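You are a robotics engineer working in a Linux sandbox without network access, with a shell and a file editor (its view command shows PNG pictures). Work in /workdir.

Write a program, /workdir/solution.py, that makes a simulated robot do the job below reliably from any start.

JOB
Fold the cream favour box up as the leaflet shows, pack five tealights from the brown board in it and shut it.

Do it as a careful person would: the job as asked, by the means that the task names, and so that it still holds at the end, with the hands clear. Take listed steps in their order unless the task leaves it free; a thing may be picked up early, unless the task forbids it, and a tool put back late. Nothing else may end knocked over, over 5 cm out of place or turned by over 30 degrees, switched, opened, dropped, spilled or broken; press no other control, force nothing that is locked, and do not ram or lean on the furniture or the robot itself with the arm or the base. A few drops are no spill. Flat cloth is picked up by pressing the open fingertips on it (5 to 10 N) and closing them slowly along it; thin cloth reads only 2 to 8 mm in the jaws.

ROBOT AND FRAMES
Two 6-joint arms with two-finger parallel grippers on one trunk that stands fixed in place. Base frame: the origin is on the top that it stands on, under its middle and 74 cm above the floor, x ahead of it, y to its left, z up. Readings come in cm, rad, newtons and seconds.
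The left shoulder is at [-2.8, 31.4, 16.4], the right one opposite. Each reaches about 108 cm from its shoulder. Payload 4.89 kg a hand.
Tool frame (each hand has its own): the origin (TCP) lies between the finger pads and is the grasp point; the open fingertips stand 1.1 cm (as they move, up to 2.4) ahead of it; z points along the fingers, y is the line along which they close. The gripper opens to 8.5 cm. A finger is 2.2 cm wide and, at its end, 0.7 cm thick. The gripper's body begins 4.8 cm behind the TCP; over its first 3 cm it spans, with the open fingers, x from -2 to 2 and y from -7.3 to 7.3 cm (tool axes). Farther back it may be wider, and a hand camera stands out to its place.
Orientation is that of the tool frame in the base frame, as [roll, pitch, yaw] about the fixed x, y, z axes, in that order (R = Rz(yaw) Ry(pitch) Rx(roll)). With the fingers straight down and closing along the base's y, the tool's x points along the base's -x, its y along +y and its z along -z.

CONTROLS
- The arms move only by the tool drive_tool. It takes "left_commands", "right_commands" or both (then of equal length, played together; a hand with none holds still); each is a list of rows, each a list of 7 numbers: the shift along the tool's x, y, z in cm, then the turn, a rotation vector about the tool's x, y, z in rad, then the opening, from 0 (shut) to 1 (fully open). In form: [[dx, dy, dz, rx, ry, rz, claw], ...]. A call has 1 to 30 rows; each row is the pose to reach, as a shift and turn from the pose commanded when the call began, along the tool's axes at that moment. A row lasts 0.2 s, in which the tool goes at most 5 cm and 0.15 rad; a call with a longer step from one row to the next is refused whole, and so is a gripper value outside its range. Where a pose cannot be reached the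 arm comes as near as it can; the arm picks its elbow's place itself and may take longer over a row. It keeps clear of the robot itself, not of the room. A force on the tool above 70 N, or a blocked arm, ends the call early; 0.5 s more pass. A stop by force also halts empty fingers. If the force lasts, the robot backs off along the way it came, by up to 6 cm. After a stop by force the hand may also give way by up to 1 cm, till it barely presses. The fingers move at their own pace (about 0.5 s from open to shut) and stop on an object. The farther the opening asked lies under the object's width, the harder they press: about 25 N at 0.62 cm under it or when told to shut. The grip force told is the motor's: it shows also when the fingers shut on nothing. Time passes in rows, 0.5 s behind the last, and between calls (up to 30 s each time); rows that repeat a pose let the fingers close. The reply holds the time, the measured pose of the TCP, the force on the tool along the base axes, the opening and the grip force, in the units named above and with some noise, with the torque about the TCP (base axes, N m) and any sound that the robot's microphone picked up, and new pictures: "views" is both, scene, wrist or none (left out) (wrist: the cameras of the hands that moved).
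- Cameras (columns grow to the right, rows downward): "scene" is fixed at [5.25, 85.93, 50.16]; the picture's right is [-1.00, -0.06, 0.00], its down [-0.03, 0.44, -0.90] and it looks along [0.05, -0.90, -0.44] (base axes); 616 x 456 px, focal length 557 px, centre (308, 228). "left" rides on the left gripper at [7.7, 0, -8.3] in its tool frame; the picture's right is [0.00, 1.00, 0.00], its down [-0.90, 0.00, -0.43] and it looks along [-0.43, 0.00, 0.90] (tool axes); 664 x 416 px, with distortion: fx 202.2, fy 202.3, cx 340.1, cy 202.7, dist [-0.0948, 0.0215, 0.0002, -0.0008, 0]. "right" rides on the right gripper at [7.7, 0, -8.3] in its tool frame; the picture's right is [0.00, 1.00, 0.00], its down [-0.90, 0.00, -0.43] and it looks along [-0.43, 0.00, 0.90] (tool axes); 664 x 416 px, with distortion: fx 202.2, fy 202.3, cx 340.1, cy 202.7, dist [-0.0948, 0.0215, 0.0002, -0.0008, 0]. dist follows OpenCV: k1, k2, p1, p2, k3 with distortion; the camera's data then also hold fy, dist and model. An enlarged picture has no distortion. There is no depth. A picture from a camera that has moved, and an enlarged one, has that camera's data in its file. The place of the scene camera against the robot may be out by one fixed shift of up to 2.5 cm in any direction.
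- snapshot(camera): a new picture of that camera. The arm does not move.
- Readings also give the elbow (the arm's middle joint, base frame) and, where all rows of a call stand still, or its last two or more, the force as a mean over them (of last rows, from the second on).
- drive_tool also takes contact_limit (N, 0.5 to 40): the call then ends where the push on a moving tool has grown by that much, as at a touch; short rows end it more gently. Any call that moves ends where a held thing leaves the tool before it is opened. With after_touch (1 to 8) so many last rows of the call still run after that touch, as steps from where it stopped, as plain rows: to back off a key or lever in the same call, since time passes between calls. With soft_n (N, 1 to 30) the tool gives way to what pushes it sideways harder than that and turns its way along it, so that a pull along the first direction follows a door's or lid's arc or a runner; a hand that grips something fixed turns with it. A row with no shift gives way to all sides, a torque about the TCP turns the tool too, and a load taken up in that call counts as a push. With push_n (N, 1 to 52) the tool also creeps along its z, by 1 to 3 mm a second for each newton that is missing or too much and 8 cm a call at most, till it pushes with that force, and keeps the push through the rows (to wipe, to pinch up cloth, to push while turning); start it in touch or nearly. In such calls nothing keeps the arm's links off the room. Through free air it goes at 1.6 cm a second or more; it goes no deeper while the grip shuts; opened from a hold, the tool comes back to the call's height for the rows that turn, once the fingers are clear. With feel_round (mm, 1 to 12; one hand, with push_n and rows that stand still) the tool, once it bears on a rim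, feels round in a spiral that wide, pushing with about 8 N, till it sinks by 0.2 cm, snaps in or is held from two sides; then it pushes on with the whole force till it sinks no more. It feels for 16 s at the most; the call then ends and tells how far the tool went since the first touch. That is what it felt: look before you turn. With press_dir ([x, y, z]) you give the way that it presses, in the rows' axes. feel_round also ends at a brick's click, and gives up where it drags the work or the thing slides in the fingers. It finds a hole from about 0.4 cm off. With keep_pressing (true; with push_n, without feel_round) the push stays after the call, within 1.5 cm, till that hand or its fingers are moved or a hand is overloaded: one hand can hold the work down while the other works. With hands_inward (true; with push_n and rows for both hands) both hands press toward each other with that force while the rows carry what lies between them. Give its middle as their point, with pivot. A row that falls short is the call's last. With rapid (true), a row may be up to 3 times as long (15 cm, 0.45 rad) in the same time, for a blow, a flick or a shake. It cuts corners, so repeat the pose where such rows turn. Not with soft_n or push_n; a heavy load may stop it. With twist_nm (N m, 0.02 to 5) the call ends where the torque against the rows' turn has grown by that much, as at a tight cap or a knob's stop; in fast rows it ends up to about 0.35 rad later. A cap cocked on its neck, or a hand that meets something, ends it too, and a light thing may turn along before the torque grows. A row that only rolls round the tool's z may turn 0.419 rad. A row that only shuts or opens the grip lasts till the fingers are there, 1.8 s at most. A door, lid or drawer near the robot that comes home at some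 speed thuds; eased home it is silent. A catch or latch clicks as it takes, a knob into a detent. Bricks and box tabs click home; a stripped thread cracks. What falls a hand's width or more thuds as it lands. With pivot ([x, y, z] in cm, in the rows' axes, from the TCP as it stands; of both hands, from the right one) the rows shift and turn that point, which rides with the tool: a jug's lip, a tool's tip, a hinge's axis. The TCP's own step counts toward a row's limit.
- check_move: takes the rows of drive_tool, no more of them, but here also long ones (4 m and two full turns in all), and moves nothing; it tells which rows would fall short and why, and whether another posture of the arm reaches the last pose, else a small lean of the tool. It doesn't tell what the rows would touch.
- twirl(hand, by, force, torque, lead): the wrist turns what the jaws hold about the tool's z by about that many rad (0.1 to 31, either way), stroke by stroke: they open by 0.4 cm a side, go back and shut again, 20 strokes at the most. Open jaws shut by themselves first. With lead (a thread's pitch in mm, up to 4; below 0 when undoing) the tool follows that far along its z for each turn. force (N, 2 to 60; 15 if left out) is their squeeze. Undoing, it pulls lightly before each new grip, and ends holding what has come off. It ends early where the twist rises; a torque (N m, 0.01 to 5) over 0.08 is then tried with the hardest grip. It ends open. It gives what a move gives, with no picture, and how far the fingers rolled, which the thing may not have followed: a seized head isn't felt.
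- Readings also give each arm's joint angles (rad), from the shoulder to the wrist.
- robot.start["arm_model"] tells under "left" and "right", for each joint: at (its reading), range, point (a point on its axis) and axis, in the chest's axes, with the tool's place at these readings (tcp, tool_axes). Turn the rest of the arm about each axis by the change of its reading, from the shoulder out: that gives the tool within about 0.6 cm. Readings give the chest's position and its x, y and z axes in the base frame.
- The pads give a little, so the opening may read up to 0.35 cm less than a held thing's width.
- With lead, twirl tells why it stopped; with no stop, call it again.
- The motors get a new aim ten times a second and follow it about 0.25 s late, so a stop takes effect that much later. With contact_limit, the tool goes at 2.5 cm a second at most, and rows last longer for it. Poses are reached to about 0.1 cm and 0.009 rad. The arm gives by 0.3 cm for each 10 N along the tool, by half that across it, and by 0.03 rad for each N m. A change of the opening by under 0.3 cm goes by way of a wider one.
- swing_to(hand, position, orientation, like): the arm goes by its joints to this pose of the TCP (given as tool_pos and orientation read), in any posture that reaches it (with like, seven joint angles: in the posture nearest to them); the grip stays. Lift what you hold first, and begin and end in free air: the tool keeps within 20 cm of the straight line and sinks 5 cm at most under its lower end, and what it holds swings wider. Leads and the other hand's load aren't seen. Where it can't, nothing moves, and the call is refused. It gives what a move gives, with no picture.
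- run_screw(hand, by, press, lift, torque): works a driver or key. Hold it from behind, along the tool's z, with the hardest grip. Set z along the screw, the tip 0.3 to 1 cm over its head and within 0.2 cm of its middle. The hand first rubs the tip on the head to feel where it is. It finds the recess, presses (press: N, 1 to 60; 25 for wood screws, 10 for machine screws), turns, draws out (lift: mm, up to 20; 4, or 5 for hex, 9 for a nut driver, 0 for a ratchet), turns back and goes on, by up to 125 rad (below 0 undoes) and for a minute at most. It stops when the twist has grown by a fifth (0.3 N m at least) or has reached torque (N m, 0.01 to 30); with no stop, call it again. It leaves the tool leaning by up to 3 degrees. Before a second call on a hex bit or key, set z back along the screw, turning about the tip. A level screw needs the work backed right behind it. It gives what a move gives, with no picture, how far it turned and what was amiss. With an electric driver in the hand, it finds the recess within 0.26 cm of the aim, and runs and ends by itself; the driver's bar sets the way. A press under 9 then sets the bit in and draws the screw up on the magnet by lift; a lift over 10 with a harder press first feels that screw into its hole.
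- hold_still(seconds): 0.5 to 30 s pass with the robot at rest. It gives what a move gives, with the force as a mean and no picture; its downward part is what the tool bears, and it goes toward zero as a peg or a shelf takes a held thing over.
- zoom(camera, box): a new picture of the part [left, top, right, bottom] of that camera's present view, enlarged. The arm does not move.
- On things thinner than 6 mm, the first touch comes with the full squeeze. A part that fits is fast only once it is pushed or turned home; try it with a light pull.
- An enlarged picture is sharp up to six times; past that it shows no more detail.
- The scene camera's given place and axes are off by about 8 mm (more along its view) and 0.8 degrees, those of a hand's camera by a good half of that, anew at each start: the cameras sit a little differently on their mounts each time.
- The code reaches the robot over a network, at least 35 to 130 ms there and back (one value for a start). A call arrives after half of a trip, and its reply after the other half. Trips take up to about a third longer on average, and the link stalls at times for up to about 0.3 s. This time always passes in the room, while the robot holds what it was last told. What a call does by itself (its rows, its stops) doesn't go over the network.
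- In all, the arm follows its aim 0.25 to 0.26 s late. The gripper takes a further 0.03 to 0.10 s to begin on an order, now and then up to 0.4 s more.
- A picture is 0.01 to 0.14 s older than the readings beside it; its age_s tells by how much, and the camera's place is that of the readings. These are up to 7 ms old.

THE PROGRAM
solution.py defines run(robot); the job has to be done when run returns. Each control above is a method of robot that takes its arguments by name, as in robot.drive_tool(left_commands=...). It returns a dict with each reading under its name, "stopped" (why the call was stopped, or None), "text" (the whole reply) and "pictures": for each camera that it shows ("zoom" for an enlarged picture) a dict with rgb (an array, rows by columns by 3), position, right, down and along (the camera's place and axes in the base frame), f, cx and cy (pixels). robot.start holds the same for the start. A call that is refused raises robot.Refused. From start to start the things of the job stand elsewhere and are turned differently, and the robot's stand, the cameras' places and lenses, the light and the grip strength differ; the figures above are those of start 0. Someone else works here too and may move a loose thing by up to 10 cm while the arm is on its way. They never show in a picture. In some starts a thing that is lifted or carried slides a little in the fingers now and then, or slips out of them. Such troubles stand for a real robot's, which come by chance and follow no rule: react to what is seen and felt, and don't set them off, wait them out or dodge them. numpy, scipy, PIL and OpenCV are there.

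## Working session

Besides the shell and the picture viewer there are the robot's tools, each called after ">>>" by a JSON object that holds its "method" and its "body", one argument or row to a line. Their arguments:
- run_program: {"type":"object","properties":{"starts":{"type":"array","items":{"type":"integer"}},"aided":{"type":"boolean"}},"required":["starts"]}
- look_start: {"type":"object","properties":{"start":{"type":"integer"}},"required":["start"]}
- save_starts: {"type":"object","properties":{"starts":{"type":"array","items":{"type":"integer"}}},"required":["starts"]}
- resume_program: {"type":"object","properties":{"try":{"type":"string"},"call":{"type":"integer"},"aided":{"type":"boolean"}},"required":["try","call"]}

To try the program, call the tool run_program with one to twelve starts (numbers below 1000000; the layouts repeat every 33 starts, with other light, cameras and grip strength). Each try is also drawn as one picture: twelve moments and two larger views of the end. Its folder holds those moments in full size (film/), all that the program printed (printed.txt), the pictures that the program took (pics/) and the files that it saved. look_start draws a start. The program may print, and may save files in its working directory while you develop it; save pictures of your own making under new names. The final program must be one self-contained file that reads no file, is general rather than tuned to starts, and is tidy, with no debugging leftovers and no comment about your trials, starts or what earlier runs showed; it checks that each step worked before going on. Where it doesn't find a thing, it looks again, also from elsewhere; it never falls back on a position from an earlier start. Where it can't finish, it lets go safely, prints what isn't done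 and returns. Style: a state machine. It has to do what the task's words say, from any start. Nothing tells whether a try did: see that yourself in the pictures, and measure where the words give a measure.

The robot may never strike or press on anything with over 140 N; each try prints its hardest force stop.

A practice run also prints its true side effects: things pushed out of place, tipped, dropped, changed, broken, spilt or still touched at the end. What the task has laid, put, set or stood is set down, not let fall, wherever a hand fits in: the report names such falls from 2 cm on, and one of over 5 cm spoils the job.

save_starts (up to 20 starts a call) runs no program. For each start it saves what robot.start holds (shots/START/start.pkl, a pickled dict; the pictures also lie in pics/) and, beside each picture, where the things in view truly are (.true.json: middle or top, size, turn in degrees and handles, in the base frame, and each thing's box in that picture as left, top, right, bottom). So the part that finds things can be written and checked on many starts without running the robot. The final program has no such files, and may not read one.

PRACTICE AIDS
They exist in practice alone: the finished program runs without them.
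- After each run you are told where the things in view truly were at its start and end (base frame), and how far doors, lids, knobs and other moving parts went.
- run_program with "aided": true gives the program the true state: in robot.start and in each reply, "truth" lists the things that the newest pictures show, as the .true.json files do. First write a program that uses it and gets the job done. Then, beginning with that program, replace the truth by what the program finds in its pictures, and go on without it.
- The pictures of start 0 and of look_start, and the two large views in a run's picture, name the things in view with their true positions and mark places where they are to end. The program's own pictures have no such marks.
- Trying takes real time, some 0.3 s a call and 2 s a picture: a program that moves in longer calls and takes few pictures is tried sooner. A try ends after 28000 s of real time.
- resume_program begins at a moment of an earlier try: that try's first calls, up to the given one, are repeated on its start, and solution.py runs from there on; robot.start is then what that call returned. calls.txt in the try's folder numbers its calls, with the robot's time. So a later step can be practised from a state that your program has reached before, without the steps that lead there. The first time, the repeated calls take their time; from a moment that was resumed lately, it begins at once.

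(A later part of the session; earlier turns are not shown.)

```bash
cd /workdir; cat src/a_geom.py src/b_rig.py
```

```text
"""Fold the favour box as its leaflet shows, pack five tealights in it and shut it.

Lengths are in cm and angles in degrees, except joint angles. For every fold one hand presses the
card down while the other bends a panel well past its final angle, since creases spring back.
"""
import re
from collections import namedtuple

import cv2
import numpy as np
from scipy import ndimage, optimize
from scipy.spatial.transform import Rotation

X, Y, Z = np.eye(3)
Pose = namedtuple('Pose', 'p R w')  # TCP position, tool axes, opening


class Trouble(Exception):
    """A step cannot go on as planned."""


# ---------------------------------------------------------------- geometry

def norm(v):
    return np.linalg.norm(v, axis=-1)


def unit(v):
    v = np.asarray(v, float)
    return v / np.maximum(norm(v), 1e-9)[..., None]


def sind(a):
    return np.sin(np.radians(a))


def cosd(a):
    return np.cos(np.radians(a))


def rot(axis, angle):
    return Rotation.from_rotvec(unit(axis) * np.radians(angle)).as_matrix()


def rot_z(angle):
    c, s = cosd(angle), sind(angle)
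    o = 0 * c
    return np.stack([np.stack(row, -1) for row in ((c, -s, o), (s, c, o), (o, o, o + 1))], -2)


def turn_between(a, b):
    return Rotation.from_matrix(a.T @ b).as_rotvec()


def frame(z, y):
    """Tool axes with the fingers along z, closing as nearly along y as they can."""
    z = unit(z)
    y = unit(y - z * (y * z).sum(-1, keepdims=True))
    return np.stack([np.cross(y, z), y, z], -1)


def apply(R, p):
    return (R @ np.asarray(p, float)[..., None])[..., 0]


def vec(*parts):
    return np.stack(np.broadcast_arrays(*parts), -1).astype(float)


def chain(a, b, n):
    return [a + (b - a) * t for t in np.linspace(0, 1, n)]


def rect(x0, x1, y0, y1):
    return [(x0, y0), (x1, y0), (x1, y1), (x0, y1)]


def to_world(place, points):
    """Points (n, 3) of a thing that stands at place = (x, y, yaw), or at each of many places."""
    place = np.asarray(place, float)
    return points @ np.swapaxes(rot_z(place[..., 2]), -1, -2) + (place * [1, 1, 0])[..., None, :]


def to_local(place, points):
    place = np.asarray(place, float)
    return (points - (place * [1, 1, 0])[..., None, :]) @ rot_z(place[..., 2])


def pose_at(place, pose):
    place = np.asarray(place, float)
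    turn = rot_z(place[..., 2])
    return Pose(apply(turn, pose.p) + place * [1, 1, 0], turn @ pose.R, pose.w)


def shifted(pose, step):
    return pose._replace(p=pose.p + step)


def gaps(a, ra, b, rb):
    """Smallest distance between two sets of spheres."""
    a, b = a.astype('f'), b.astype('f')
    d = a @ np.swapaxes(-2 * b, -1, -2)
    d += (a * a).sum(-1)[..., :, None]
    d += (b * b).sum(-1)[..., None, :]
    np.sqrt(np.abs(d, out=d), out=d)
    d -= np.add.outer(ra + np.zeros(a.shape[-2]), rb + np.zeros(b.shape[-2])).astype('f')
    return d.reshape(*d.shape[:-2], -1).min(-1)


def least(*values):
    return np.minimum.reduce(np.broadcast_arrays(*values))


def search(score, low, high, enough, rng, first=1200, rounds=14):
    """Evolutionary search in a box. score(candidates, floor) may skip what falls under floor."""
    low, high = np.array(low, float), np.array(high, float)
    new = rng.uniform(low, high, (first, len(low)))
    best, values = new[:0], np.zeros(0)
    for i in range(rounds):
        values = np.r_[values, score(new, values[-1] if i else -15)]
        order = np.argsort(-values)[:40]
        best, values = np.r_[best, new][order], values[order]
        if values[0] > enough:
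            break
        steps = rng.normal(size=(400, len(low))) * (rng.random((400, len(low))) < .4)
        new = np.clip(best[rng.integers(0, 40, 400)] + steps * (high - low) * .15 * .85 ** i, low, high)
    return values[0], best[0]


# ---------------------------------------------------------------- the robot's shape
# The left arm (side -1) mirrors the right one (side 1). An arm is a string of spheres:
# foot, shoulder, upper arm, elbow, forearm, wrist, gripper, camera and fingers.

FOOT = np.array([6, -42, 16.4])
JOINT_LOW = np.array([-1.6, -1.5, .4, -1, .45, -2.95])
JOINT_HIGH = np.array([2.3, 1.8, 2.76, 4.6, 2.7, 2.95])
RADII = np.repeat([10.4, 8.3, 6.1, 8.2, 7, 5.2, 4.6, 6.4, 4.6, 4.7, 3.8, 4.6, 4.1, 2.7, 1.2, 1.5, 1.2],
                  [4, 4, 7, 5, 3, 1, 3, 4, 2, 2, 1, 2, 3, 1, 1, 6, 4])
UPPER, ELBOW, WRIST, HAND, TIPS = 8, 17, 29, 36, 49
MAST = np.array(chain(vec(0, 0, 10), vec(-17, 0, 80), 24) + chain(vec(-10, 0, 10), vec(6, 0, 10), 7)
                + [vec(0, 0, 4), vec(-17, 0, 82)])
MAST_RADII = np.repeat([3.2, 2.7, 4.8, 10], [24, 7, 1, 1])
TIP_CORNERS = np.array([[x, y, 0] for x in (1.1, -1.1) for y in (.65, -.65)])
STIFFNESS = 30  # N per cm


def tip_length(width):
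    """How far the fingertips stand ahead of the TCP at this opening."""
    return 2.4 - 5.715 * (.995 - np.sqrt(1 - ((np.asarray(width) / 2 - .577) / 5.715) ** 2))


def tip_at(point, R, width):
    return Pose(point - tip_length(width) * R[..., 2], R, width)


def inverse(side, pose):
    """Joint angles for a pose, and whether they are usable."""
    mirror = np.array([1, side, 1.])
    z, x = pose.R[..., 2] * mirror, pose.R[..., 0] * mirror
    centre = pose.p * mirror - 24.2 * z - FOOT
    radius = norm(centre[..., :2])
    q1 = np.arctan2(centre[..., 1], centre[..., 0]) - np.arcsin(np.minimum(13.4 / radius, 1))
    q1 = (q1 + 2.2) % (2 * np.pi) - 2.2
    out = vec(np.cos(q1), np.sin(q1), 0)
    across = np.cross(Z, out)
    q5 = np.arccos(np.clip((z * across).sum(-1), -1, 1))
    link = unit(np.cross(z, across))
    pitch = np.arctan2(-link[..., 2], (link * out).sum(-1))
    wrist = centre - 10 * link
    u, h = (wrist * out).sum(-1), wrist[..., 2]
    bend = (u * u + h * h - 42.5 ** 2 - 39.2 ** 2) / (2 * 42.5 * 39.2)
    q3 = np.arccos(np.clip(bend, -1, 1))
    q2 = np.arctan2(u, h) - np.arctan2(39.2 * np.sin(q3), 42.5 + 39.2 * np.cos(q3))
    q4 = (q2 + q3 - pitch + 1.335) % (2 * np.pi) - 1.335
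    q6 = np.arctan2((np.cross(-link, x) * z).sum(-1), (-link * x).sum(-1))
    q = vec(q1, q2, q3, q4, q5, q6)
    return q, joints_usable(q) & (radius > 14)


def joints_usable(q, slack=0.):
    """Within the limits and away from singular postures."""
    q2, q23, pitch = q[..., 1], q[..., 1] + q[..., 2], q[..., 1] + q[..., 2] - q[..., 3]
    reach = 42.5 * np.sin(q2) + 39.2 * np.sin(q23) + 10 * np.cos(pitch)
    return (q > JOINT_LOW - slack).all(-1) & (q < JOINT_HIGH + slack).all(-1) & (reach > 8 - 30 * slack)


def forward(side, q, width=0.):
    """The tool's pose and the arm's spheres at these joint angles."""
    q1, q2, q3, q4, q5, q6 = (q[..., i, None] for i in range(6))
    out = np.cos(q1) * X + np.sin(q1) * Y
    n = np.cross(Z, out)
    upper = np.sin(q2) * out + np.cos(q2) * Z
    fore = np.sin(q2 + q3) * out + np.cos(q2 + q3) * Z
    pitch = q2 + q3 - q4
    link = np.cos(pitch) * out - np.sin(pitch) * Z
    z = n * np.cos(q5) - (np.sin(pitch) * out + np.cos(pitch) * Z) * np.sin(q5)
    x = -link * np.cos(q6) - np.cross(z, link) * np.sin(q6)
    y = np.cross(z, x)
    foot = FOOT + 0 * out
    shoulder, elbow = foot + 13.8 * n, foot + .7 * n + 42.5 * upper
    wrist1 = elbow + 39.2 * fore
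    wrist2 = wrist1 + 12.7 * n
    wrist3 = wrist2 + 10 * link
    tcp = wrist3 + 24.2 * z
    w = np.asarray(width, float)[..., None]
    tip = tcp + tip_length(w) * z
    spheres = (chain(foot - 10 * Z, foot + 2 * Z, 4) + chain(shoulder - 10 * n, shoulder + 2 * n, 4)
               + chain(shoulder + 4 * upper, shoulder + 40 * upper, 9) + chain(elbow + 2 * n, elbow + 14 * n, 3)
               + chain(elbow + fore, elbow + 36 * fore, 9) + chain(wrist1 - 2 * n, wrist1 + 12 * n, 4)
               + chain(wrist2 + 3 * link, wrist2 + 11 * link, 3) + chain(wrist3 - 2 * z, wrist3 + 15.5 * z, 5)
               + [tcp + 8.2 * x - 9.4 * z, tcp + 5.5 * x - 12 * z]
               + [point for s in (1, -1) for point in chain(tip + s * (w / 2 + 1.8) * y - 5.3 * z,
                                                            tcp + s * (4.9 + .08 * w) * y - (6.6 + .28 * w) * z, 3)]
               + [tip + s * (w / 2 + .3) * y - h * z for s in (1, -1) for h in (1.2, 3)])
    mirror = np.array([1, side, 1.])
    x, z = x * mirror, z * mirror
    return Pose(tcp * mirror, np.stack([x, np.cross(z, x), z], -1), width), np.stack(spheres, -2) * mirror


def arm_gap(a, b):
    return np.minimum(gaps(a[..., ELBOW:, :], RADII[ELBOW:], b, RADII),
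                      gaps(a[..., :ELBOW, :], RADII[:ELBOW], b[..., ELBOW:, :], RADII[ELBOW:]))


# ---------------------------------------------------------------- the box's shape
# Box frame: origin in the middle of the base, y toward the lid. A state maps panels to fold angles.

CARD = .3
Panel = namedtuple('Panel', 'parent hinge out length outline')
PANELS = {
    'base': Panel(None, 0 * X, X, 0, rect(-8.66, 8.66, -6.69, 6.66)),
    'front wall': Panel('base', -6.69 * Y, -Y, 5.29, rect(-8.66, 8.66, -11.98, -6.69)),
    'wall top': Panel('front wall', -11.98 * Y, -Y, .68, rect(-8.66, 8.66, -12.66, -11.98)),
    'inner wall': Panel('wall top', -12.66 * Y, -Y, 5.24, rect(-8.3, 8.3, -17.9, -12.66)),
    'back wall': Panel('base', 6.66 * Y, Y, 5.28, rect(-8.66, 8.66, 6.66, 11.94)),
    'lid': Panel('back wall', 11.94 * Y, Y, 12.46, rect(-8.18, 8.18, 11.94, 24.25)),
    'flap': Panel('lid', 24.25 * Y, Y, 4.45, [(-8.1, 24.25), (8.1, 24.25), (7, 28.7), (-7, 28.7)]),
}
for sx, hand in ((-1, 'left'), (1, 'right')):
    PANELS[hand + ' side'] = Panel('base', sx * 8.66 * X, sx * X, 5.26, rect(sx * 8.66, sx * 13.92, -6.31, 6.31))
    PANELS[hand + ' wing'] = Panel('lid', sx * 8.18 * X, sx * X, 4., [
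        (sx * x, y) for x, y in ((8.18, 12.5), (10.6, 14.5), (12.2, 18), (12.2, 22.5), (8.18, 23.8))])
    for sy, end in ((-1, 'front'), (1, 'back')):
        PANELS[f'{hand} {end} ear'] = Panel(hand + ' side', sy * 6.31 * Y, sy * Y, 5.9, [
            (sx * x, sy * y) for x, y in ((9, 6.31), (13.7, 6.31), (13.7, 10.7), (12.2, 12.2), (9, 12.2))])
SIDES = ['left side', 'right side']
EARS = ['left front ear', 'right front ear', 'left back ear', 'right back ear']
FRONT = ['front wall', 'wall top', 'inner wall']
LID_FLAPS = ['left wing', 'right wing', 'flap']


def folded(name, points, state):
    """Where points of a panel of the flat blank come to lie."""
    points = np.array(points, float)
    while name != 'base':
        panel = PANELS[name]
        if state.get(name):
            hinge = panel.hinge + CARD / 2 * Z
            points = hinge + (points - hinge) @ rot(np.cross(panel.out, Z), state[name]).T
        name = panel.parent
    return points


def standing_sides(state):
    return [name for name in SIDES if state.get(name, 0) > 50]


def along(outline, step):
    corners = np.array(outline, float)
    return np.concatenate([np.linspace(a, b, int(norm(b - a) / step) + 1, endpoint=False)
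                           for a, b in zip(corners, np.roll(corners, -1, 0))])


def thinned(points):
    return points[np.unique(np.round(points / 1.5), axis=0, return_index=True)[1]]


def box_points(state):
    return thinned(np.concatenate([folded(name, vec(*along(panel.outline, 2.2).T, CARD / 2), state)
                                   for name, panel in PANELS.items()]))


def raised(points):
    return np.r_[points[points[:, 2] > 1.5], [-50 * Z]]


# ---------------------------------------------------------------- the room

BOARD = np.array([8.5, 12, .9])  # half width, half length, thickness
LEAFLET = np.array([21, 9.65, 26.5])  # half width, half depth, height
LIGHT_RADIUS, LIGHT_HEIGHT = 2.1, 2.


class Room:
    """Where things were last seen, and how much room that leaves."""

    def __init__(self):
        self.box = self.board = self.leaflet = None  # places (x, y, yaw)
        self.state = {}
        self.lights = np.zeros((0, 3))  # middles of the tealights outside the box
        self.table = None  # x of its back and front edge

    def table_gap(self, points):
        return np.minimum(points[..., 0] - self.table[0], self.table[1] - points[..., 0])

    def leaflet_gap(self, points, radii):
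        if self.leaflet is None:
            return (points[..., 2] - radii - LEAFLET[2]).min(-1)
        x, y, z = np.moveaxis(to_local(self.leaflet, points), -1, 0)
        slope = .551 * z - .834 * (y + LEAFLET[1]) - .5
        return (np.maximum.reduce([abs(x) - LEAFLET[0], abs(y) - LEAFLET[1], z - LEAFLET[2], slope]) - radii).min(-1)

    def arm_gap(self, spheres):
        """Room round an arm. It stays over the table; only an elbow on the box's side may overhang."""
        def part(first, last=None):
            return spheres[..., first:last, :], RADII[first:last]
        x, y, z = np.moveaxis(part(UPPER)[0], -1, 0)
        r = RADII[UPPER:]
        y = abs(y) if self.board is None else y * np.sign(self.board[1])
        gap = least(gaps(*part(32), *part(0, 14)), gaps(*part(WRIST, 31), *part(0, 4)) + 2,
                    gaps(*part(UPPER), MAST, MAST_RADII), (z - r)[..., :TIPS - UPPER].min(-1),
                    (least(60 - x, 34 + x, 61 - y, 78 + y) - r).min(-1), self.leaflet_gap(*part(WRIST)))
        return gap

    def light_gap(self, spheres, lights=None):
        lights = self.lights if lights is None else lights
        return gaps(spheres[..., HAND:, :], RADII[HAND:], np.r_[lights, [-50 * Z]], 1.5)

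    def box_gap(self, places, points):
        """Room round the box's points at each of these places. Flat card slides under the robot."""
        world, z = to_world(places, points), points[:, 2]
        beside = abs(to_local(self.board, world))[..., :2] - BOARD[:2]
        beside = norm(np.maximum(beside, 0)) + np.minimum(beside.max(-1), 0)
        feet = norm(np.abs(world[..., :2] * [0, 1]) + world[..., :2] * [1, 0] - [FOOT[0], -FOOT[1]])
        high = z > 6.5
        return least(self.leaflet_gap(world, 0), np.maximum(beside, z - 3).min(-1),
                     (norm(world[..., :2]) - 5 + 20 * (z < .8)).min(-1), (feet - 10.8 + 11 * (z < 2)).min(-1),
                     gaps(world[:, high], 0, MAST, MAST_RADII) if high.any() else 9,
                     gaps(world, 0, np.r_[self.lights, [-50 * Z]], LIGHT_RADIUS),
                     self.table_gap(places) - 7)


# ---------------------------------------------------------------- moving

class Arm:
    def __init__(self, name, reply):
        self.name, self.side = name, 1 if name == 'right' else -1
        self.holding = False
        self.read(reply)
        self.aim = self.pose

    def read(self, reply):
        def get(key):
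            return np.array(reply[f'{self.name}_{key}'], float)
        axes = Rotation.from_euler('xyz', get('orientation')).as_matrix()
        self.pose = Pose(get('tool_pos'), axes, float(np.clip(get('gripper_width'), 0, 8.5)))
        self.force = get('ft_force')
        self.q = np.delete(get('joint angles'), 2)

    def spheres(self):
        return forward(self.side, self.q, self.pose.w)[1]


class Rig:
    """Both arms, moved along checked paths."""

    def __init__(self, robot, room):
        self.robot, self.room = robot, room
        self.arms = [Arm('left', robot.start), Arm('right', robot.start)]
        self.rng = np.random.default_rng(0)
        self.lost_hold, self.sounds = False, ''

    def other(self, arm):
        return self.arms[arm is self.arms[0]]

    def call(self, name, **arguments):
        try:
            reply = getattr(self.robot, name)(**arguments)
        except self.robot.Refused as why:
            raise Trouble(f'{name} was refused: {why}')
        DEV.called(name, reply)  #DEV
        self.sounds += ''.join(re.findall(r'heard:.*', reply['text']))
        for arm in self.arms:
            if arm.name + '_tool_pos' in reply:
                arm.read(reply)
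        return reply

    def play(self, paths, step=4., turn=.14, wait=0, **options):
        """Move the arms through poses. A hand that holds the card down keeps pressing meanwhile.
        Returns whether a contact limit ended the move."""
        count = len(next(iter(paths.values())))
        paths = {**{arm: [arm.aim] * count for arm in self.arms if arm.holding}, **paths}
        rows = {arm: [arm.aim] for arm in paths}
        for i in range(count):
            legs = {arm: (rows[arm][-1], path[i], turn_between(rows[arm][-1].R, path[i].R))
                    for arm, path in paths.items()}
            n = int(max(max(norm(b.p - a.p) / step, norm(r) / turn) for a, b, r in legs.values()) + .999) or 1
            for arm, (a, b, r) in legs.items():
                rows[arm] += [Pose(a.p + (b.p - a.p) * t, a.R @ Rotation.from_rotvec(r * t).as_matrix(), b.w)
                              for t in np.arange(1, n + 1) / n]
        rows = {arm: poses[1:] + poses[-1:] * wait for arm, poses in rows.items()}
        while any(rows.values()):
            n = min(next((i for i, pose in enumerate(poses[:30]) if norm(turn_between(arm.aim.R, pose.R)) > 2.6),
                         min(30, len(poses))) for arm, poses in rows.items())
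            commands = {arm.name + '_commands': [
                [*map(float, arm.aim.R.T @ (p - arm.aim.p)), *map(float, turn_between(arm.aim.R, R)), float(w / 8.5)]
                for p, R, w in poses[:n]] for arm, poses in rows.items()}
            reply = self.call('drive_tool', views='none', **commands, **options)
            stopped = reply['stopped'] or ('out of reach' in reply['text'] and 'a pose was out of reach')
            if not stopped:
                for arm in rows:
                    arm.aim, rows[arm] = rows[arm][n - 1], rows[arm][n:]
                continue
            DEV.log('   stop:', stopped[:400], '|', DEV.extra(reply), *[a.q for a in rows])  #DEV
            for arm in rows:
                arm.aim = arm.pose._replace(w=arm.aim.w)
            if 'left the tool' in stopped:
                self.lost_hold = True
                done = int(re.search(r'row (\d+)', stopped)[1]) - 1
                return self.play({arm: poses[done:] for arm, poses in rows.items()}, 4.9, .149, **options)
            if 'as much as was asked' in stopped:
                return True
            raise Trouble(stopped)
        return False

    def spheres_at(self, arm, poses):
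        """The arm's spheres at these poses, and the room round each."""
        poses = Pose(*map(np.array, zip(*poses)))
        q, usable = inverse(arm.side, poses)
        spheres = forward(arm.side, q, poses.w)[1]
        return spheres, np.where(usable, self.room.arm_gap(spheres), -20)

    def path_gap(self, arm, poses):
        """The room round an arm along these poses, with the other arm parked at its best."""
        spheres, gap = self.spheres_at(arm, poses)
        q = inverse(arm.side, Pose(*map(np.array, zip(*poses))))[0]
        if gap.min() < 0 or abs(np.diff(q, axis=0)).max(initial=0) > 2:
            return min(gap.min(), -1)
        return min(gap.min(), self.parkings(self.other(arm), spheres[::3])[2].max() - 1)

    def parkings(self, arm, others):
        """Raised postures of an arm: joint angles, poses, and their gaps to these spheres of the other arm."""
        q = np.array([[q1, -.12, bend, bend - .12, np.pi / 2, np.clip(arm.q[5], -1.5, 1.5)]
                      for q1 in (1.7, 1.3, .9, .5, 0, -.4) for bend in (1.2, .7)])
        poses, spheres = forward(arm.side, q, np.zeros(len(q)))
        gap = arm_gap(others[:, None], spheres[None]).min(0)
        return q, poses, np.where(self.room.arm_gap(spheres) > 1.5, gap, -20)

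    def route(self, arm, goal, width, margin):
        """Joint angles along a free way to goal, by two random trees; None if there is none."""
        start, others = arm.q, self.other(arm).spheres()
        box = np.zeros((1, 3)) if self.room.box is None else to_world(self.room.box, box_points(self.room.state))

        def line(a, b):
            return np.linspace(a, b, int(abs(a - b).max() / .04) + 2)

        def clearance(q):
            spheres = forward(arm.side, q, width + 0 * q[:, 0])[1]
            hand, radii = spheres[:, WRIST:], RADII[WRIST:]
            return least(self.room.arm_gap(spheres), arm_gap(spheres, others), (hand[..., 2] - radii).min(-1) - 6,
                         gaps(hand, radii, raised(box), 0))

        def free(q):
            need = least(margin, ends[0] - .3 + 4 * abs(q - start).max(1), ends[1] - .3 + 4 * abs(q - goal).max(1))
            return (clearance(q) > need) & joints_usable(q, .08)

        def nearest(tree, q):
            return min(tree, key=lambda branch: abs(branch[-1] - q).sum())

        ends = clearance(np.array([start, goal]))
        if arm_gap(forward(arm.side, goal, width)[1], others) < .2:
            return None
        trees, way = [[[start]], [[goal]]], [start, goal]
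        if not free(line(start, goal)).all():
            for i in range(600):
                growing, facing = trees[i % 2], trees[1 - i % 2]
                q = growing[self.rng.integers(len(growing))][-1] + self.rng.normal(size=6) * [.4, .3, .3, .3, .2, .4]
                branch = nearest(growing, q)
                leg = line(branch[-1], q)
                reached = np.cumprod(free(leg)).sum()
                if reached < 3:
                    continue
                growing.append(branch + [leg[reached - 1]])
                meeting = nearest(facing, leg[reached - 1])
                if free(line(leg[reached - 1], meeting[-1])).all():
                    way = (growing[-1] + meeting[::-1])[::-1 if i % 2 else 1]
                    break
            else:
                return None
        legs, i = [], 0
        while i < len(way) - 1:
            j = next((j for j in range(len(way) - 1, i + 1, -1) if free(line(way[i], way[j])).all()), i + 1)
            legs.append(line(way[i], way[j]))
            i = j
        return np.concatenate(legs)

    def travel(self, arm, goal, may_park=True):
        """Bring a hand through free air to a pose."""
        q, usable = inverse(arm.side, goal)
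        if not usable:
            raise Trouble('a pose is out of reach')
        for margin in (3, 1.5):
            way = self.route(arm, q, max(goal.w, arm.pose.w), margin)
            if way is not None:
                break
        else:
            if not may_park or self.other(arm).holding:
                raise Trouble(f'no free way for the {arm.name} arm')
            self.park(self.other(arm), forward(arm.side, np.linspace(arm.q, q, 8), np.zeros(8))[1])
            return self.travel(arm, goal, False)
        p, R, _ = forward(arm.side, way)[0]
        rows = [0]
        for i in range(1, len(way) - 1):
            if norm(p[i + 1] - p[rows[-1]]) > 4.8 or norm(turn_between(R[rows[-1]], R[i + 1])) > .148:
                rows.append(i)
        self.play({arm: [Pose(p[i], R[i], goal.w) for i in rows[1:]] + [goal]}, 4.9, .149, wait=1)
        arm.aim = arm.pose._replace(w=goal.w)

    def park(self, arm, others, first=True):
        """Take an arm up out of the way of these spheres of the other arm."""
        q, poses, gap = self.parkings(arm, others)
        blocked = self.parkings(arm, self.other(arm).spheres()[None])[2] < 2
        best = np.argmax(least(3 * gap - 6, gap, 7) - .3 * abs(q - arm.q).max(1) - abs(q[:, 0] - .6) - blocked * (2 if first else 30))
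        if blocked[best] and first:
            self.park(self.other(arm), forward(arm.side, q[best][None], np.zeros(1))[1], False)
        self.travel(arm, Pose(poses.p[best], poses.R[best], 0.), False)

    def make_way(self, arm, poses):
        """Park the other arm if it stands near these poses."""
        spheres, idle = self.spheres_at(arm, poses)[0], self.other(arm)
        if arm_gap(spheres, idle.spheres()).min() < 5:
            self.park(idle, spheres)
```

```bash
cd /workdir; pkill -f dry.py; cat src/c_eyes.py src/d_plan.py
```

```text
# ---------------------------------------------------------------- looking

class Eyes:
    def __init__(self, rig):
        self.rig, self.room = rig, rig.room

    def go_look(self, target, yaws, heights, favourite=None):
        """Bring a hand's camera over a point, with the other hand out of the view. Returns the arm."""
        rig, options = self.rig, []
        for arm in rig.arms:
            for rank, height in enumerate(heights):
                for yaw in yaws:
                    for lean in (0, -15, 15):
                        R = rot_z(yaw) @ frame(vec(0, sind(lean), -cosd(lean)), Y)
                        pose = Pose(target - height * R[:, 2] - 3 * R[:, 0], R, 0.)
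                        turn = abs(inverse(arm.side, pose)[0] - arm.q).max()
                        value = min(rig.path_gap(arm, [pose]), 3) - .3 * rank - .03 * abs(lean) - .1 * turn
                        options.append((value + .4 * (arm is favourite), arm, pose))
        value, arm, pose = max(options, key=lambda option: option[0])
        if value < 0:
            raise Trouble('no hand can look from there')
        idle, spheres = rig.other(arm), rig.spheres_at(arm, [pose])[0]
        sight = np.array(chain(target, pose.p, 5))
        if arm_gap(spheres, idle.spheres()).min() < 5 or gaps(idle.spheres()[ELBOW:], RADII[ELBOW:], sight, 0) < 14:
            rig.park(idle, spheres)
        rig.travel(arm, pose)
        return arm


# ---------------------------------------------------------------- planning the folds
# A Mark says where the working fingertip's leading corner is to be, in the box frame.

Mark = namedtuple('Mark', 'point state width normal roll lean', defaults=(0., None, 0., 0.))
HOVER, WALL_HEIGHT = 9, 5.6
ON_WALL = dict(hold=(-7, 7, -6.4, -6.4), on_wall=True)
# How far a panel is bent, and where it then comes to rest.
BENDS = {**dict.fromkeys(SIDES, (161, 90)), **dict.fromkeys(EARS, (150, 87)),
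         'left wing': (166, 95), 'right wing': (166, 95), 'flap': (181, 105)}


def shifted_mark(mark, step):
    return mark._replace(point=mark.point + step)


def hovering(mark):
    return mark._replace(point=np.r_[mark.point[:2], max(HOVER, mark.point[2] + 3)])


class Task:
    """Something to do at the box. A stance is a vector of the choices left free, within self.bounds;
    self.start and self.swept are the box's points before and during the work."""

    def clearance(self, room, side, places, stances, floor):
        """The smallest gap that each stance leaves; those under floor need not be exact."""
        raise NotImplementedError

    def plan(self, room, rng, shift_box):
        """The best (clearance, box place, stance, working side), with the box where it is or moved."""
        span = np.array([14, 16, 50. * bool(standing_sides(room.state))]) * shift_box
        here = room.box[None]
        now, swept = min(.5, room.box_gap(here, self.start)[0]), room.box_gap(here, self.swept)[0] + 1.5

        def score(side, trials, floor):
            places, stances = trials[:, :3], trials[:, 3:]
            if not shift_box:
                return np.minimum(swept, self.clearance(room, side, places, stances, floor))
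            gap, cost = room.box_gap(places, self.swept) + 1, .02 * norm((places - here) * [1, 1, .25])
            rows = gap - cost > floor
            if rows.any():
                on_way = [room.box_gap(here + (places[rows] - here) * t, self.start) - now + 2.2 for t in (.33, .67)]
                gap[rows] = least(gap[rows], *on_way, self.clearance(room, side, places[rows], stances[rows], floor))
            return gap - cost

        found = []
        for side in (1, -1) if room.box[1] > 0 else (-1, 1):
            value, best = search(lambda trials, floor: score(side, trials, floor),
                                 np.r_[room.box - span, self.bounds[0]], np.r_[room.box + span, self.bounds[1]],
                                 2.3, rng, *((3000, 22) if shift_box else (1200, 12)))
            found.append((value, best[:3], best[3:], side))
            if value > 2.2:
                break
        return max(found, key=lambda result: result[0])


class Fold(Task):
    """A two-handed fold. Its stance: where along the edge the finger works, its lean outward and
    sideways, its roll; where the other hand presses, its lean and roll."""

    def __init__(self, name, out, marks, along=(0, 0), hold=(-6.5, 6.5, -4.5, 4.5), lean=(-10, -2),
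                 rolls=(90, 270), offset=5., on_wall=False, guided=()):
        self.name, self.out, self.across = name, out, np.cross(Z, out)
        self.marks, self.held = marks + [mark for mark, _ in guided], len(marks)
        self.guides = [point for _, point in guided]
        self.rolls, self.offset, self.on_wall = np.array(rolls, float), offset, on_wall
        self.bounds = np.array([along, lean, (-25, 25), (0, len(rolls) - .001), hold[:2], hold[2:],
                                (-.6, .6), (-.6, -.2 if on_wall else .6), (-180, 180)], float).T
        shapes = [box_points(mark.state) for mark in self.marks]
        self.start, self.swept = shapes[0], thinned(np.concatenate(shapes))
        self.shapes = [raised(shape) for shape in shapes]
        self.swept_held = thinned(np.concatenate(self.shapes[:self.held]))
        if on_wall:
            self.swept_held = np.r_[self.swept_held[self.swept_held[:, 2] > 6.5], [-50 * Z]]

    def work(self, stance, mark):
        """The working hand's pose. As it rolls for a pinch, it also comes upright."""
        tilt = np.tan(np.radians(stance[..., 1:3] * [1 - mark.roll / 90, 1] + [mark.lean, 0]))
        roll = self.rolls[stance[..., 3].astype(int)] + mark.roll * np.sign(stance[..., 3] - 2)
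        R = frame(-Z - tilt @ [self.out, self.across], rot_z(roll) @ self.out)
        corners = TIP_CORNERS @ np.swapaxes(R, -1, -2)
        if mark.normal is None:
            lead = np.take_along_axis(corners, (corners @ (self.out + Z)).argmin(-1)[..., None, None], -2)[..., 0, :]
            lead = lead - mark.width / 2 * R[..., 1] * np.sign(R[..., 1] @ self.out)[..., None]
        else:
            reach = (corners @ mark.normal).max(-1) + np.maximum(0, -2 * R[..., 2] @ mark.normal)
            lead = reach[..., None] * mark.normal
        return tip_at(mark.point - lead + stance[..., :1] * abs(self.across), R, mark.width)

    @staticmethod
    def other_tip(stance, toward):
        """The other hand's axes, and its fingertip's corner that leads in a direction."""
        R = frame(-vec(stance[..., 6], stance[..., 7], 1), rot_z(stance[..., 8]) @ Y)
        corners = TIP_CORNERS @ np.swapaxes(R, -1, -2)
        return R, np.take_along_axis(corners, (corners @ toward).argmax(-1)[..., None, None], -2)[..., 0, :]

    def hold(self, stance, height=0.):
        """The other hand's pose as it presses on flat card, or with its lowest corner on the front wall."""
        R, lowest = self.other_tip(stance, -Z)
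        point = vec(stance[..., 4], stance[..., 5], (WALL_HEIGHT if self.on_wall else CARD) + height)
        return tip_at(point - lowest * [0, self.on_wall, 1], R, 0.)

    def guide(self, stance, point):
        """The other hand's pose as it pushes the lid's flap inward."""
        R, lead = self.other_tip(stance, Y - .2 * Z)
        return tip_at(point + stance[..., 4:5] * X - lead * [0, 1, 1], R, 0.)

    @staticmethod
    def reach(room, side, places, pose, shape, last):
        """An arm's spheres at a pose, the room round them, and its last joint's angle."""
        q, usable = inverse(side, pose_at(places, pose))
        spheres = forward(side, q, pose.w + 0 * q[:, 0])[1]
        card = gaps(to_local(places, spheres[:, HAND:last]), RADII[HAND:last], shape, 0)
        gap = least(room.arm_gap(spheres), room.light_gap(spheres), 2 * card if last is None else card + 2)
        return spheres, np.where(usable, gap, -20), q[:, 5]

    def clearance(self, room, side, places, stances, floor):
        lean = norm(stances[:, 6:8])
        cost = .15 * lean ** 2 + 1e-4 * stances[:, 2] ** 2
        line = (self.marks[0].point + stances[:, :1] * abs(self.across)) @ self.across
        rows = np.arange(len(places))
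        holder, gap, _ = self.reach(room, -side, places, self.hold(stances), self.swept_held, None)
        gap = least(gap, 2.5, 9 - 10 * lean, 2 + self.offset - abs(stances[:, 4:6] @ self.across[:2] - line))
        for pose in (self.hold(stances), self.work(stances, self.marks[0]))[:2 if self.marks[0].point[2] < 1 else 1]:
            gap = np.minimum(gap, room.table_gap(pose_at(places, pose).p) - .5)
        rolls = np.zeros(len(rows))
        for i, (mark, shape) in enumerate(zip(self.marks, self.shapes)):
            rows = rows[gap[rows] - cost[rows] > floor]
            if len(rows):
                worker, free, roll = self.reach(room, side, places[rows], self.work(stances[rows], mark), shape, TIPS)
                free, rolls[rows] = np.where(i * abs(roll - rolls[rows]) > i * 3.2, -20, free), roll
                if i >= self.held:
                    holder[rows], room_left, _ = self.reach(
                        room, -side, places[rows], self.guide(stances[rows], self.guides[i - self.held]), shape, TIPS)
                    free = np.minimum(free, room_left)
                gap[rows] = least(gap[rows], free, arm_gap(worker, holder[rows]))
        return gap - cost


class Edge:
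    """Marks for a finger that works at the free edge of a panel. Under upright the edge rests against
    the finger's side, past upright the fingertip bears on the panel's outer face."""

    def __init__(self, name, state):
        self.name, self.state, self.panel = name, state, PANELS[name]

    def bent(self, angle, wall):
        if self.name == 'inner wall':
            return {**self.state, 'front wall': wall, 'wall top': angle * .55, 'inner wall': angle * .45}
        if self.name == 'lid':
            return {**self.state, 'back wall': wall, 'lid': angle}
        state = {**self.state, self.name: angle}
        if self.name.endswith('side') and angle > 135:
            state.update({ear: 2 * (135 - angle) for ear in PANELS if PANELS[ear].parent == self.name})
        return state

    def __call__(self, angle, wall=0., overlap=1.1, push=0.):
        state, panel = self.bent(angle, wall), self.panel
        past = angle + wall > 90
        point = folded(self.name, panel.hinge + (panel.length - overlap * past) * panel.out, state)
        if not past:
            point[2] = max(point[2] - overlap, .1 if angle and overlap > .5 else -.1)
        return Mark(point - push * panel.out, state)


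def flap_fold(name, state):
    edge, now, top = Edge(name, state), state.get(name, 0), BENDS[name][0]
    marks = [edge(now, push=-1), edge(60), edge(110), edge(top), hovering(edge(now, push=-1)), hovering(edge(75, push=-1))]
    along = (19.3, 21.3) if name.endswith('wing') else (-5, 5)
    hold = (-6.5, 6.5, -4.5, 4.5) if name.endswith('side') else (-6, 6, 13.5, 22)
    return Fold(name, edge.panel.out, marks, along, hold)


class PinchFold(Fold):
    """The fingers hold a standing panel from above, at a point of the blank, and turn with it."""

    def __init__(self, name, panel, point, up, state, angles, **options):
        self.panel, self.point, self.up, self.state = panel, point + CARD / 2 * Z, up, state
        self.now, self.top, self.rest = angles
        marks = [self.mark(self.now, 2.5), *(self.mark(angle) for angle in np.linspace(self.now, self.top, 5)[1:]),
                 hovering(self.mark(self.now, 2.5)), hovering(self.mark(self.rest, 2.5))]
        super().__init__(name, up, marks, lean=(0, 0), rolls=(0, 180), offset=30, **options)

    def bent(self, angle):
        return {**self.state, self.name: angle}

    def mark(self, angle, width=0.):
        state = self.bent(angle)
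        point, higher, beside = folded(self.panel, [self.point, self.point + self.up, self.point + Z], state)
        return Mark(point, state, width, frame(point - higher, beside - point))

    def work(self, stance, mark):
        lean = frame(vec(sind(stance[..., 2]), 0, cosd(stance[..., 2])), Y)
        R = mark.normal @ lean @ rot_z(self.rolls[stance[..., 3].astype(int)])
        return tip_at(mark.point, R, CARD)._replace(w=mark.width)


class EarFold(PinchFold):
    """Held like this, an ear does not push its side over."""

    def __init__(self, name, state):
        self.name, self.side = name, PANELS[name].parent
        up = PANELS[self.side].out
        hold = (-6.5, 6.5, -4.5, 10) if 'front' in name else (-6.5, 6.5, -10, 4.5)
        super().__init__(name, name, 11.7 * up + 10.3 * PANELS[name].out, up, state,
                         (state.get(name, 0), *BENDS[name]), hold=hold)

    def bent(self, angle):
        return {**super().bent(angle), self.side: np.interp(angle - self.now, (0, 30), (self.state[self.side], 89))}


class BackFold(PinchFold):
    """Lifts the lid by a wing. That breaks the back wall's crease, which a push on the lid would not."""

    def __init__(self, wing, state):
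        self.name, up = 'back wall', PANELS[wing].out
        super().__init__(self.name, wing, 10.3 * up + 19.6 * Y, up, state, (state.get(self.name, 0), 62, 30), **ON_WALL)


def crease_mark(state, *angles):
    """Shut fingers on the inner wall, so near its crease that the narrow wall top bends instead."""
    state = {**state, **dict(zip(FRONT, angles))}
    return Mark(folded('inner wall', PANELS['inner wall'].hinge - .7 * Y, state), state, roll=90)


def pinch_mark(state, y, z, width, lean=0.):
    """The inner finger's pad at (y, z), the outer one beyond the front wall."""
    return Mark(vec(0, y + .65, z), {**state, 'front wall': 90, 'wall top': 90, 'inner wall': 45}, width,
                roll=90, lean=lean)


def front_angles(state):
    return state.get('front wall', 0), state.get('wall top', 0) + state.get('inner wall', 0)


def front_fold(state):
    edge, (wall, bend) = Edge('inner wall', state), front_angles(state)
    first, behind = edge(bend, wall, push=-1), crease_mark(state, 20, 10, 5)
    marks = [first, edge(70), edge(70, 40), edge(70, 86), hovering(first)] if wall < 30 else []
    marks += [hovering(behind)._replace(roll=45), hovering(behind), behind, crease_mark(state, 90, 90, 28),
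              pinch_mark(state, -4.2, 6.7, 6.5, 21), pinch_mark(state, -5.8, 1, 1), hovering(pinch_mark(state, -5, 0, 3))]
    return Fold('inner wall', -Y, marks, (-2, 2), (-6.5, 6.5, 1.5, 5), (-8, -1), (90, 270, 90, 270), 6)


def lid_mark(state, lid, flap=None):
    """The finger on the closing lid; it leans away to leave room at the flap."""
    share = np.clip((lid - 15) / 25, 0, 1)
    return Edge('lid', {**state, 'flap': flap or state['flap']})(lid, 91, 1.9 + .7 * share)._replace(lean=22 * share)


def flap_point(lid, flap, distance=3.):
    return folded('flap', PANELS['flap'].hinge + distance * Y, {'back wall': 90, 'lid': lid, 'flap': flap})


def lid_fold(state):
    edge, lid, wall = Edge('lid', state), state.get('lid', 0), state.get('back wall', 0)
    first = edge(lid, wall, 3.5, -2)
    marks = [first, edge(lid, (wall + 90) / 2, 2.5), edge(max(lid, 12), 90, 1.9), lid_mark(state, 42), hovering(first)]
    guided = [(lid_mark(state, 56), flap_point(56, 45)), (lid_mark(state, 56, 108), flap_point(56, 108)),
              (lid_mark(state, 74, 110), flap_point(74, 110, 2.1)), (lid_mark(state, 90, 90), vec(0, -11, 10)),
              (hovering(lid_mark(state, 90, 90)), vec(0, -11, 10))]
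    return Fold('lid', Y, marks, (-2, 2), (-5, 5, -6.4, -6.4), offset=11, on_wall=True, guided=guided)
```

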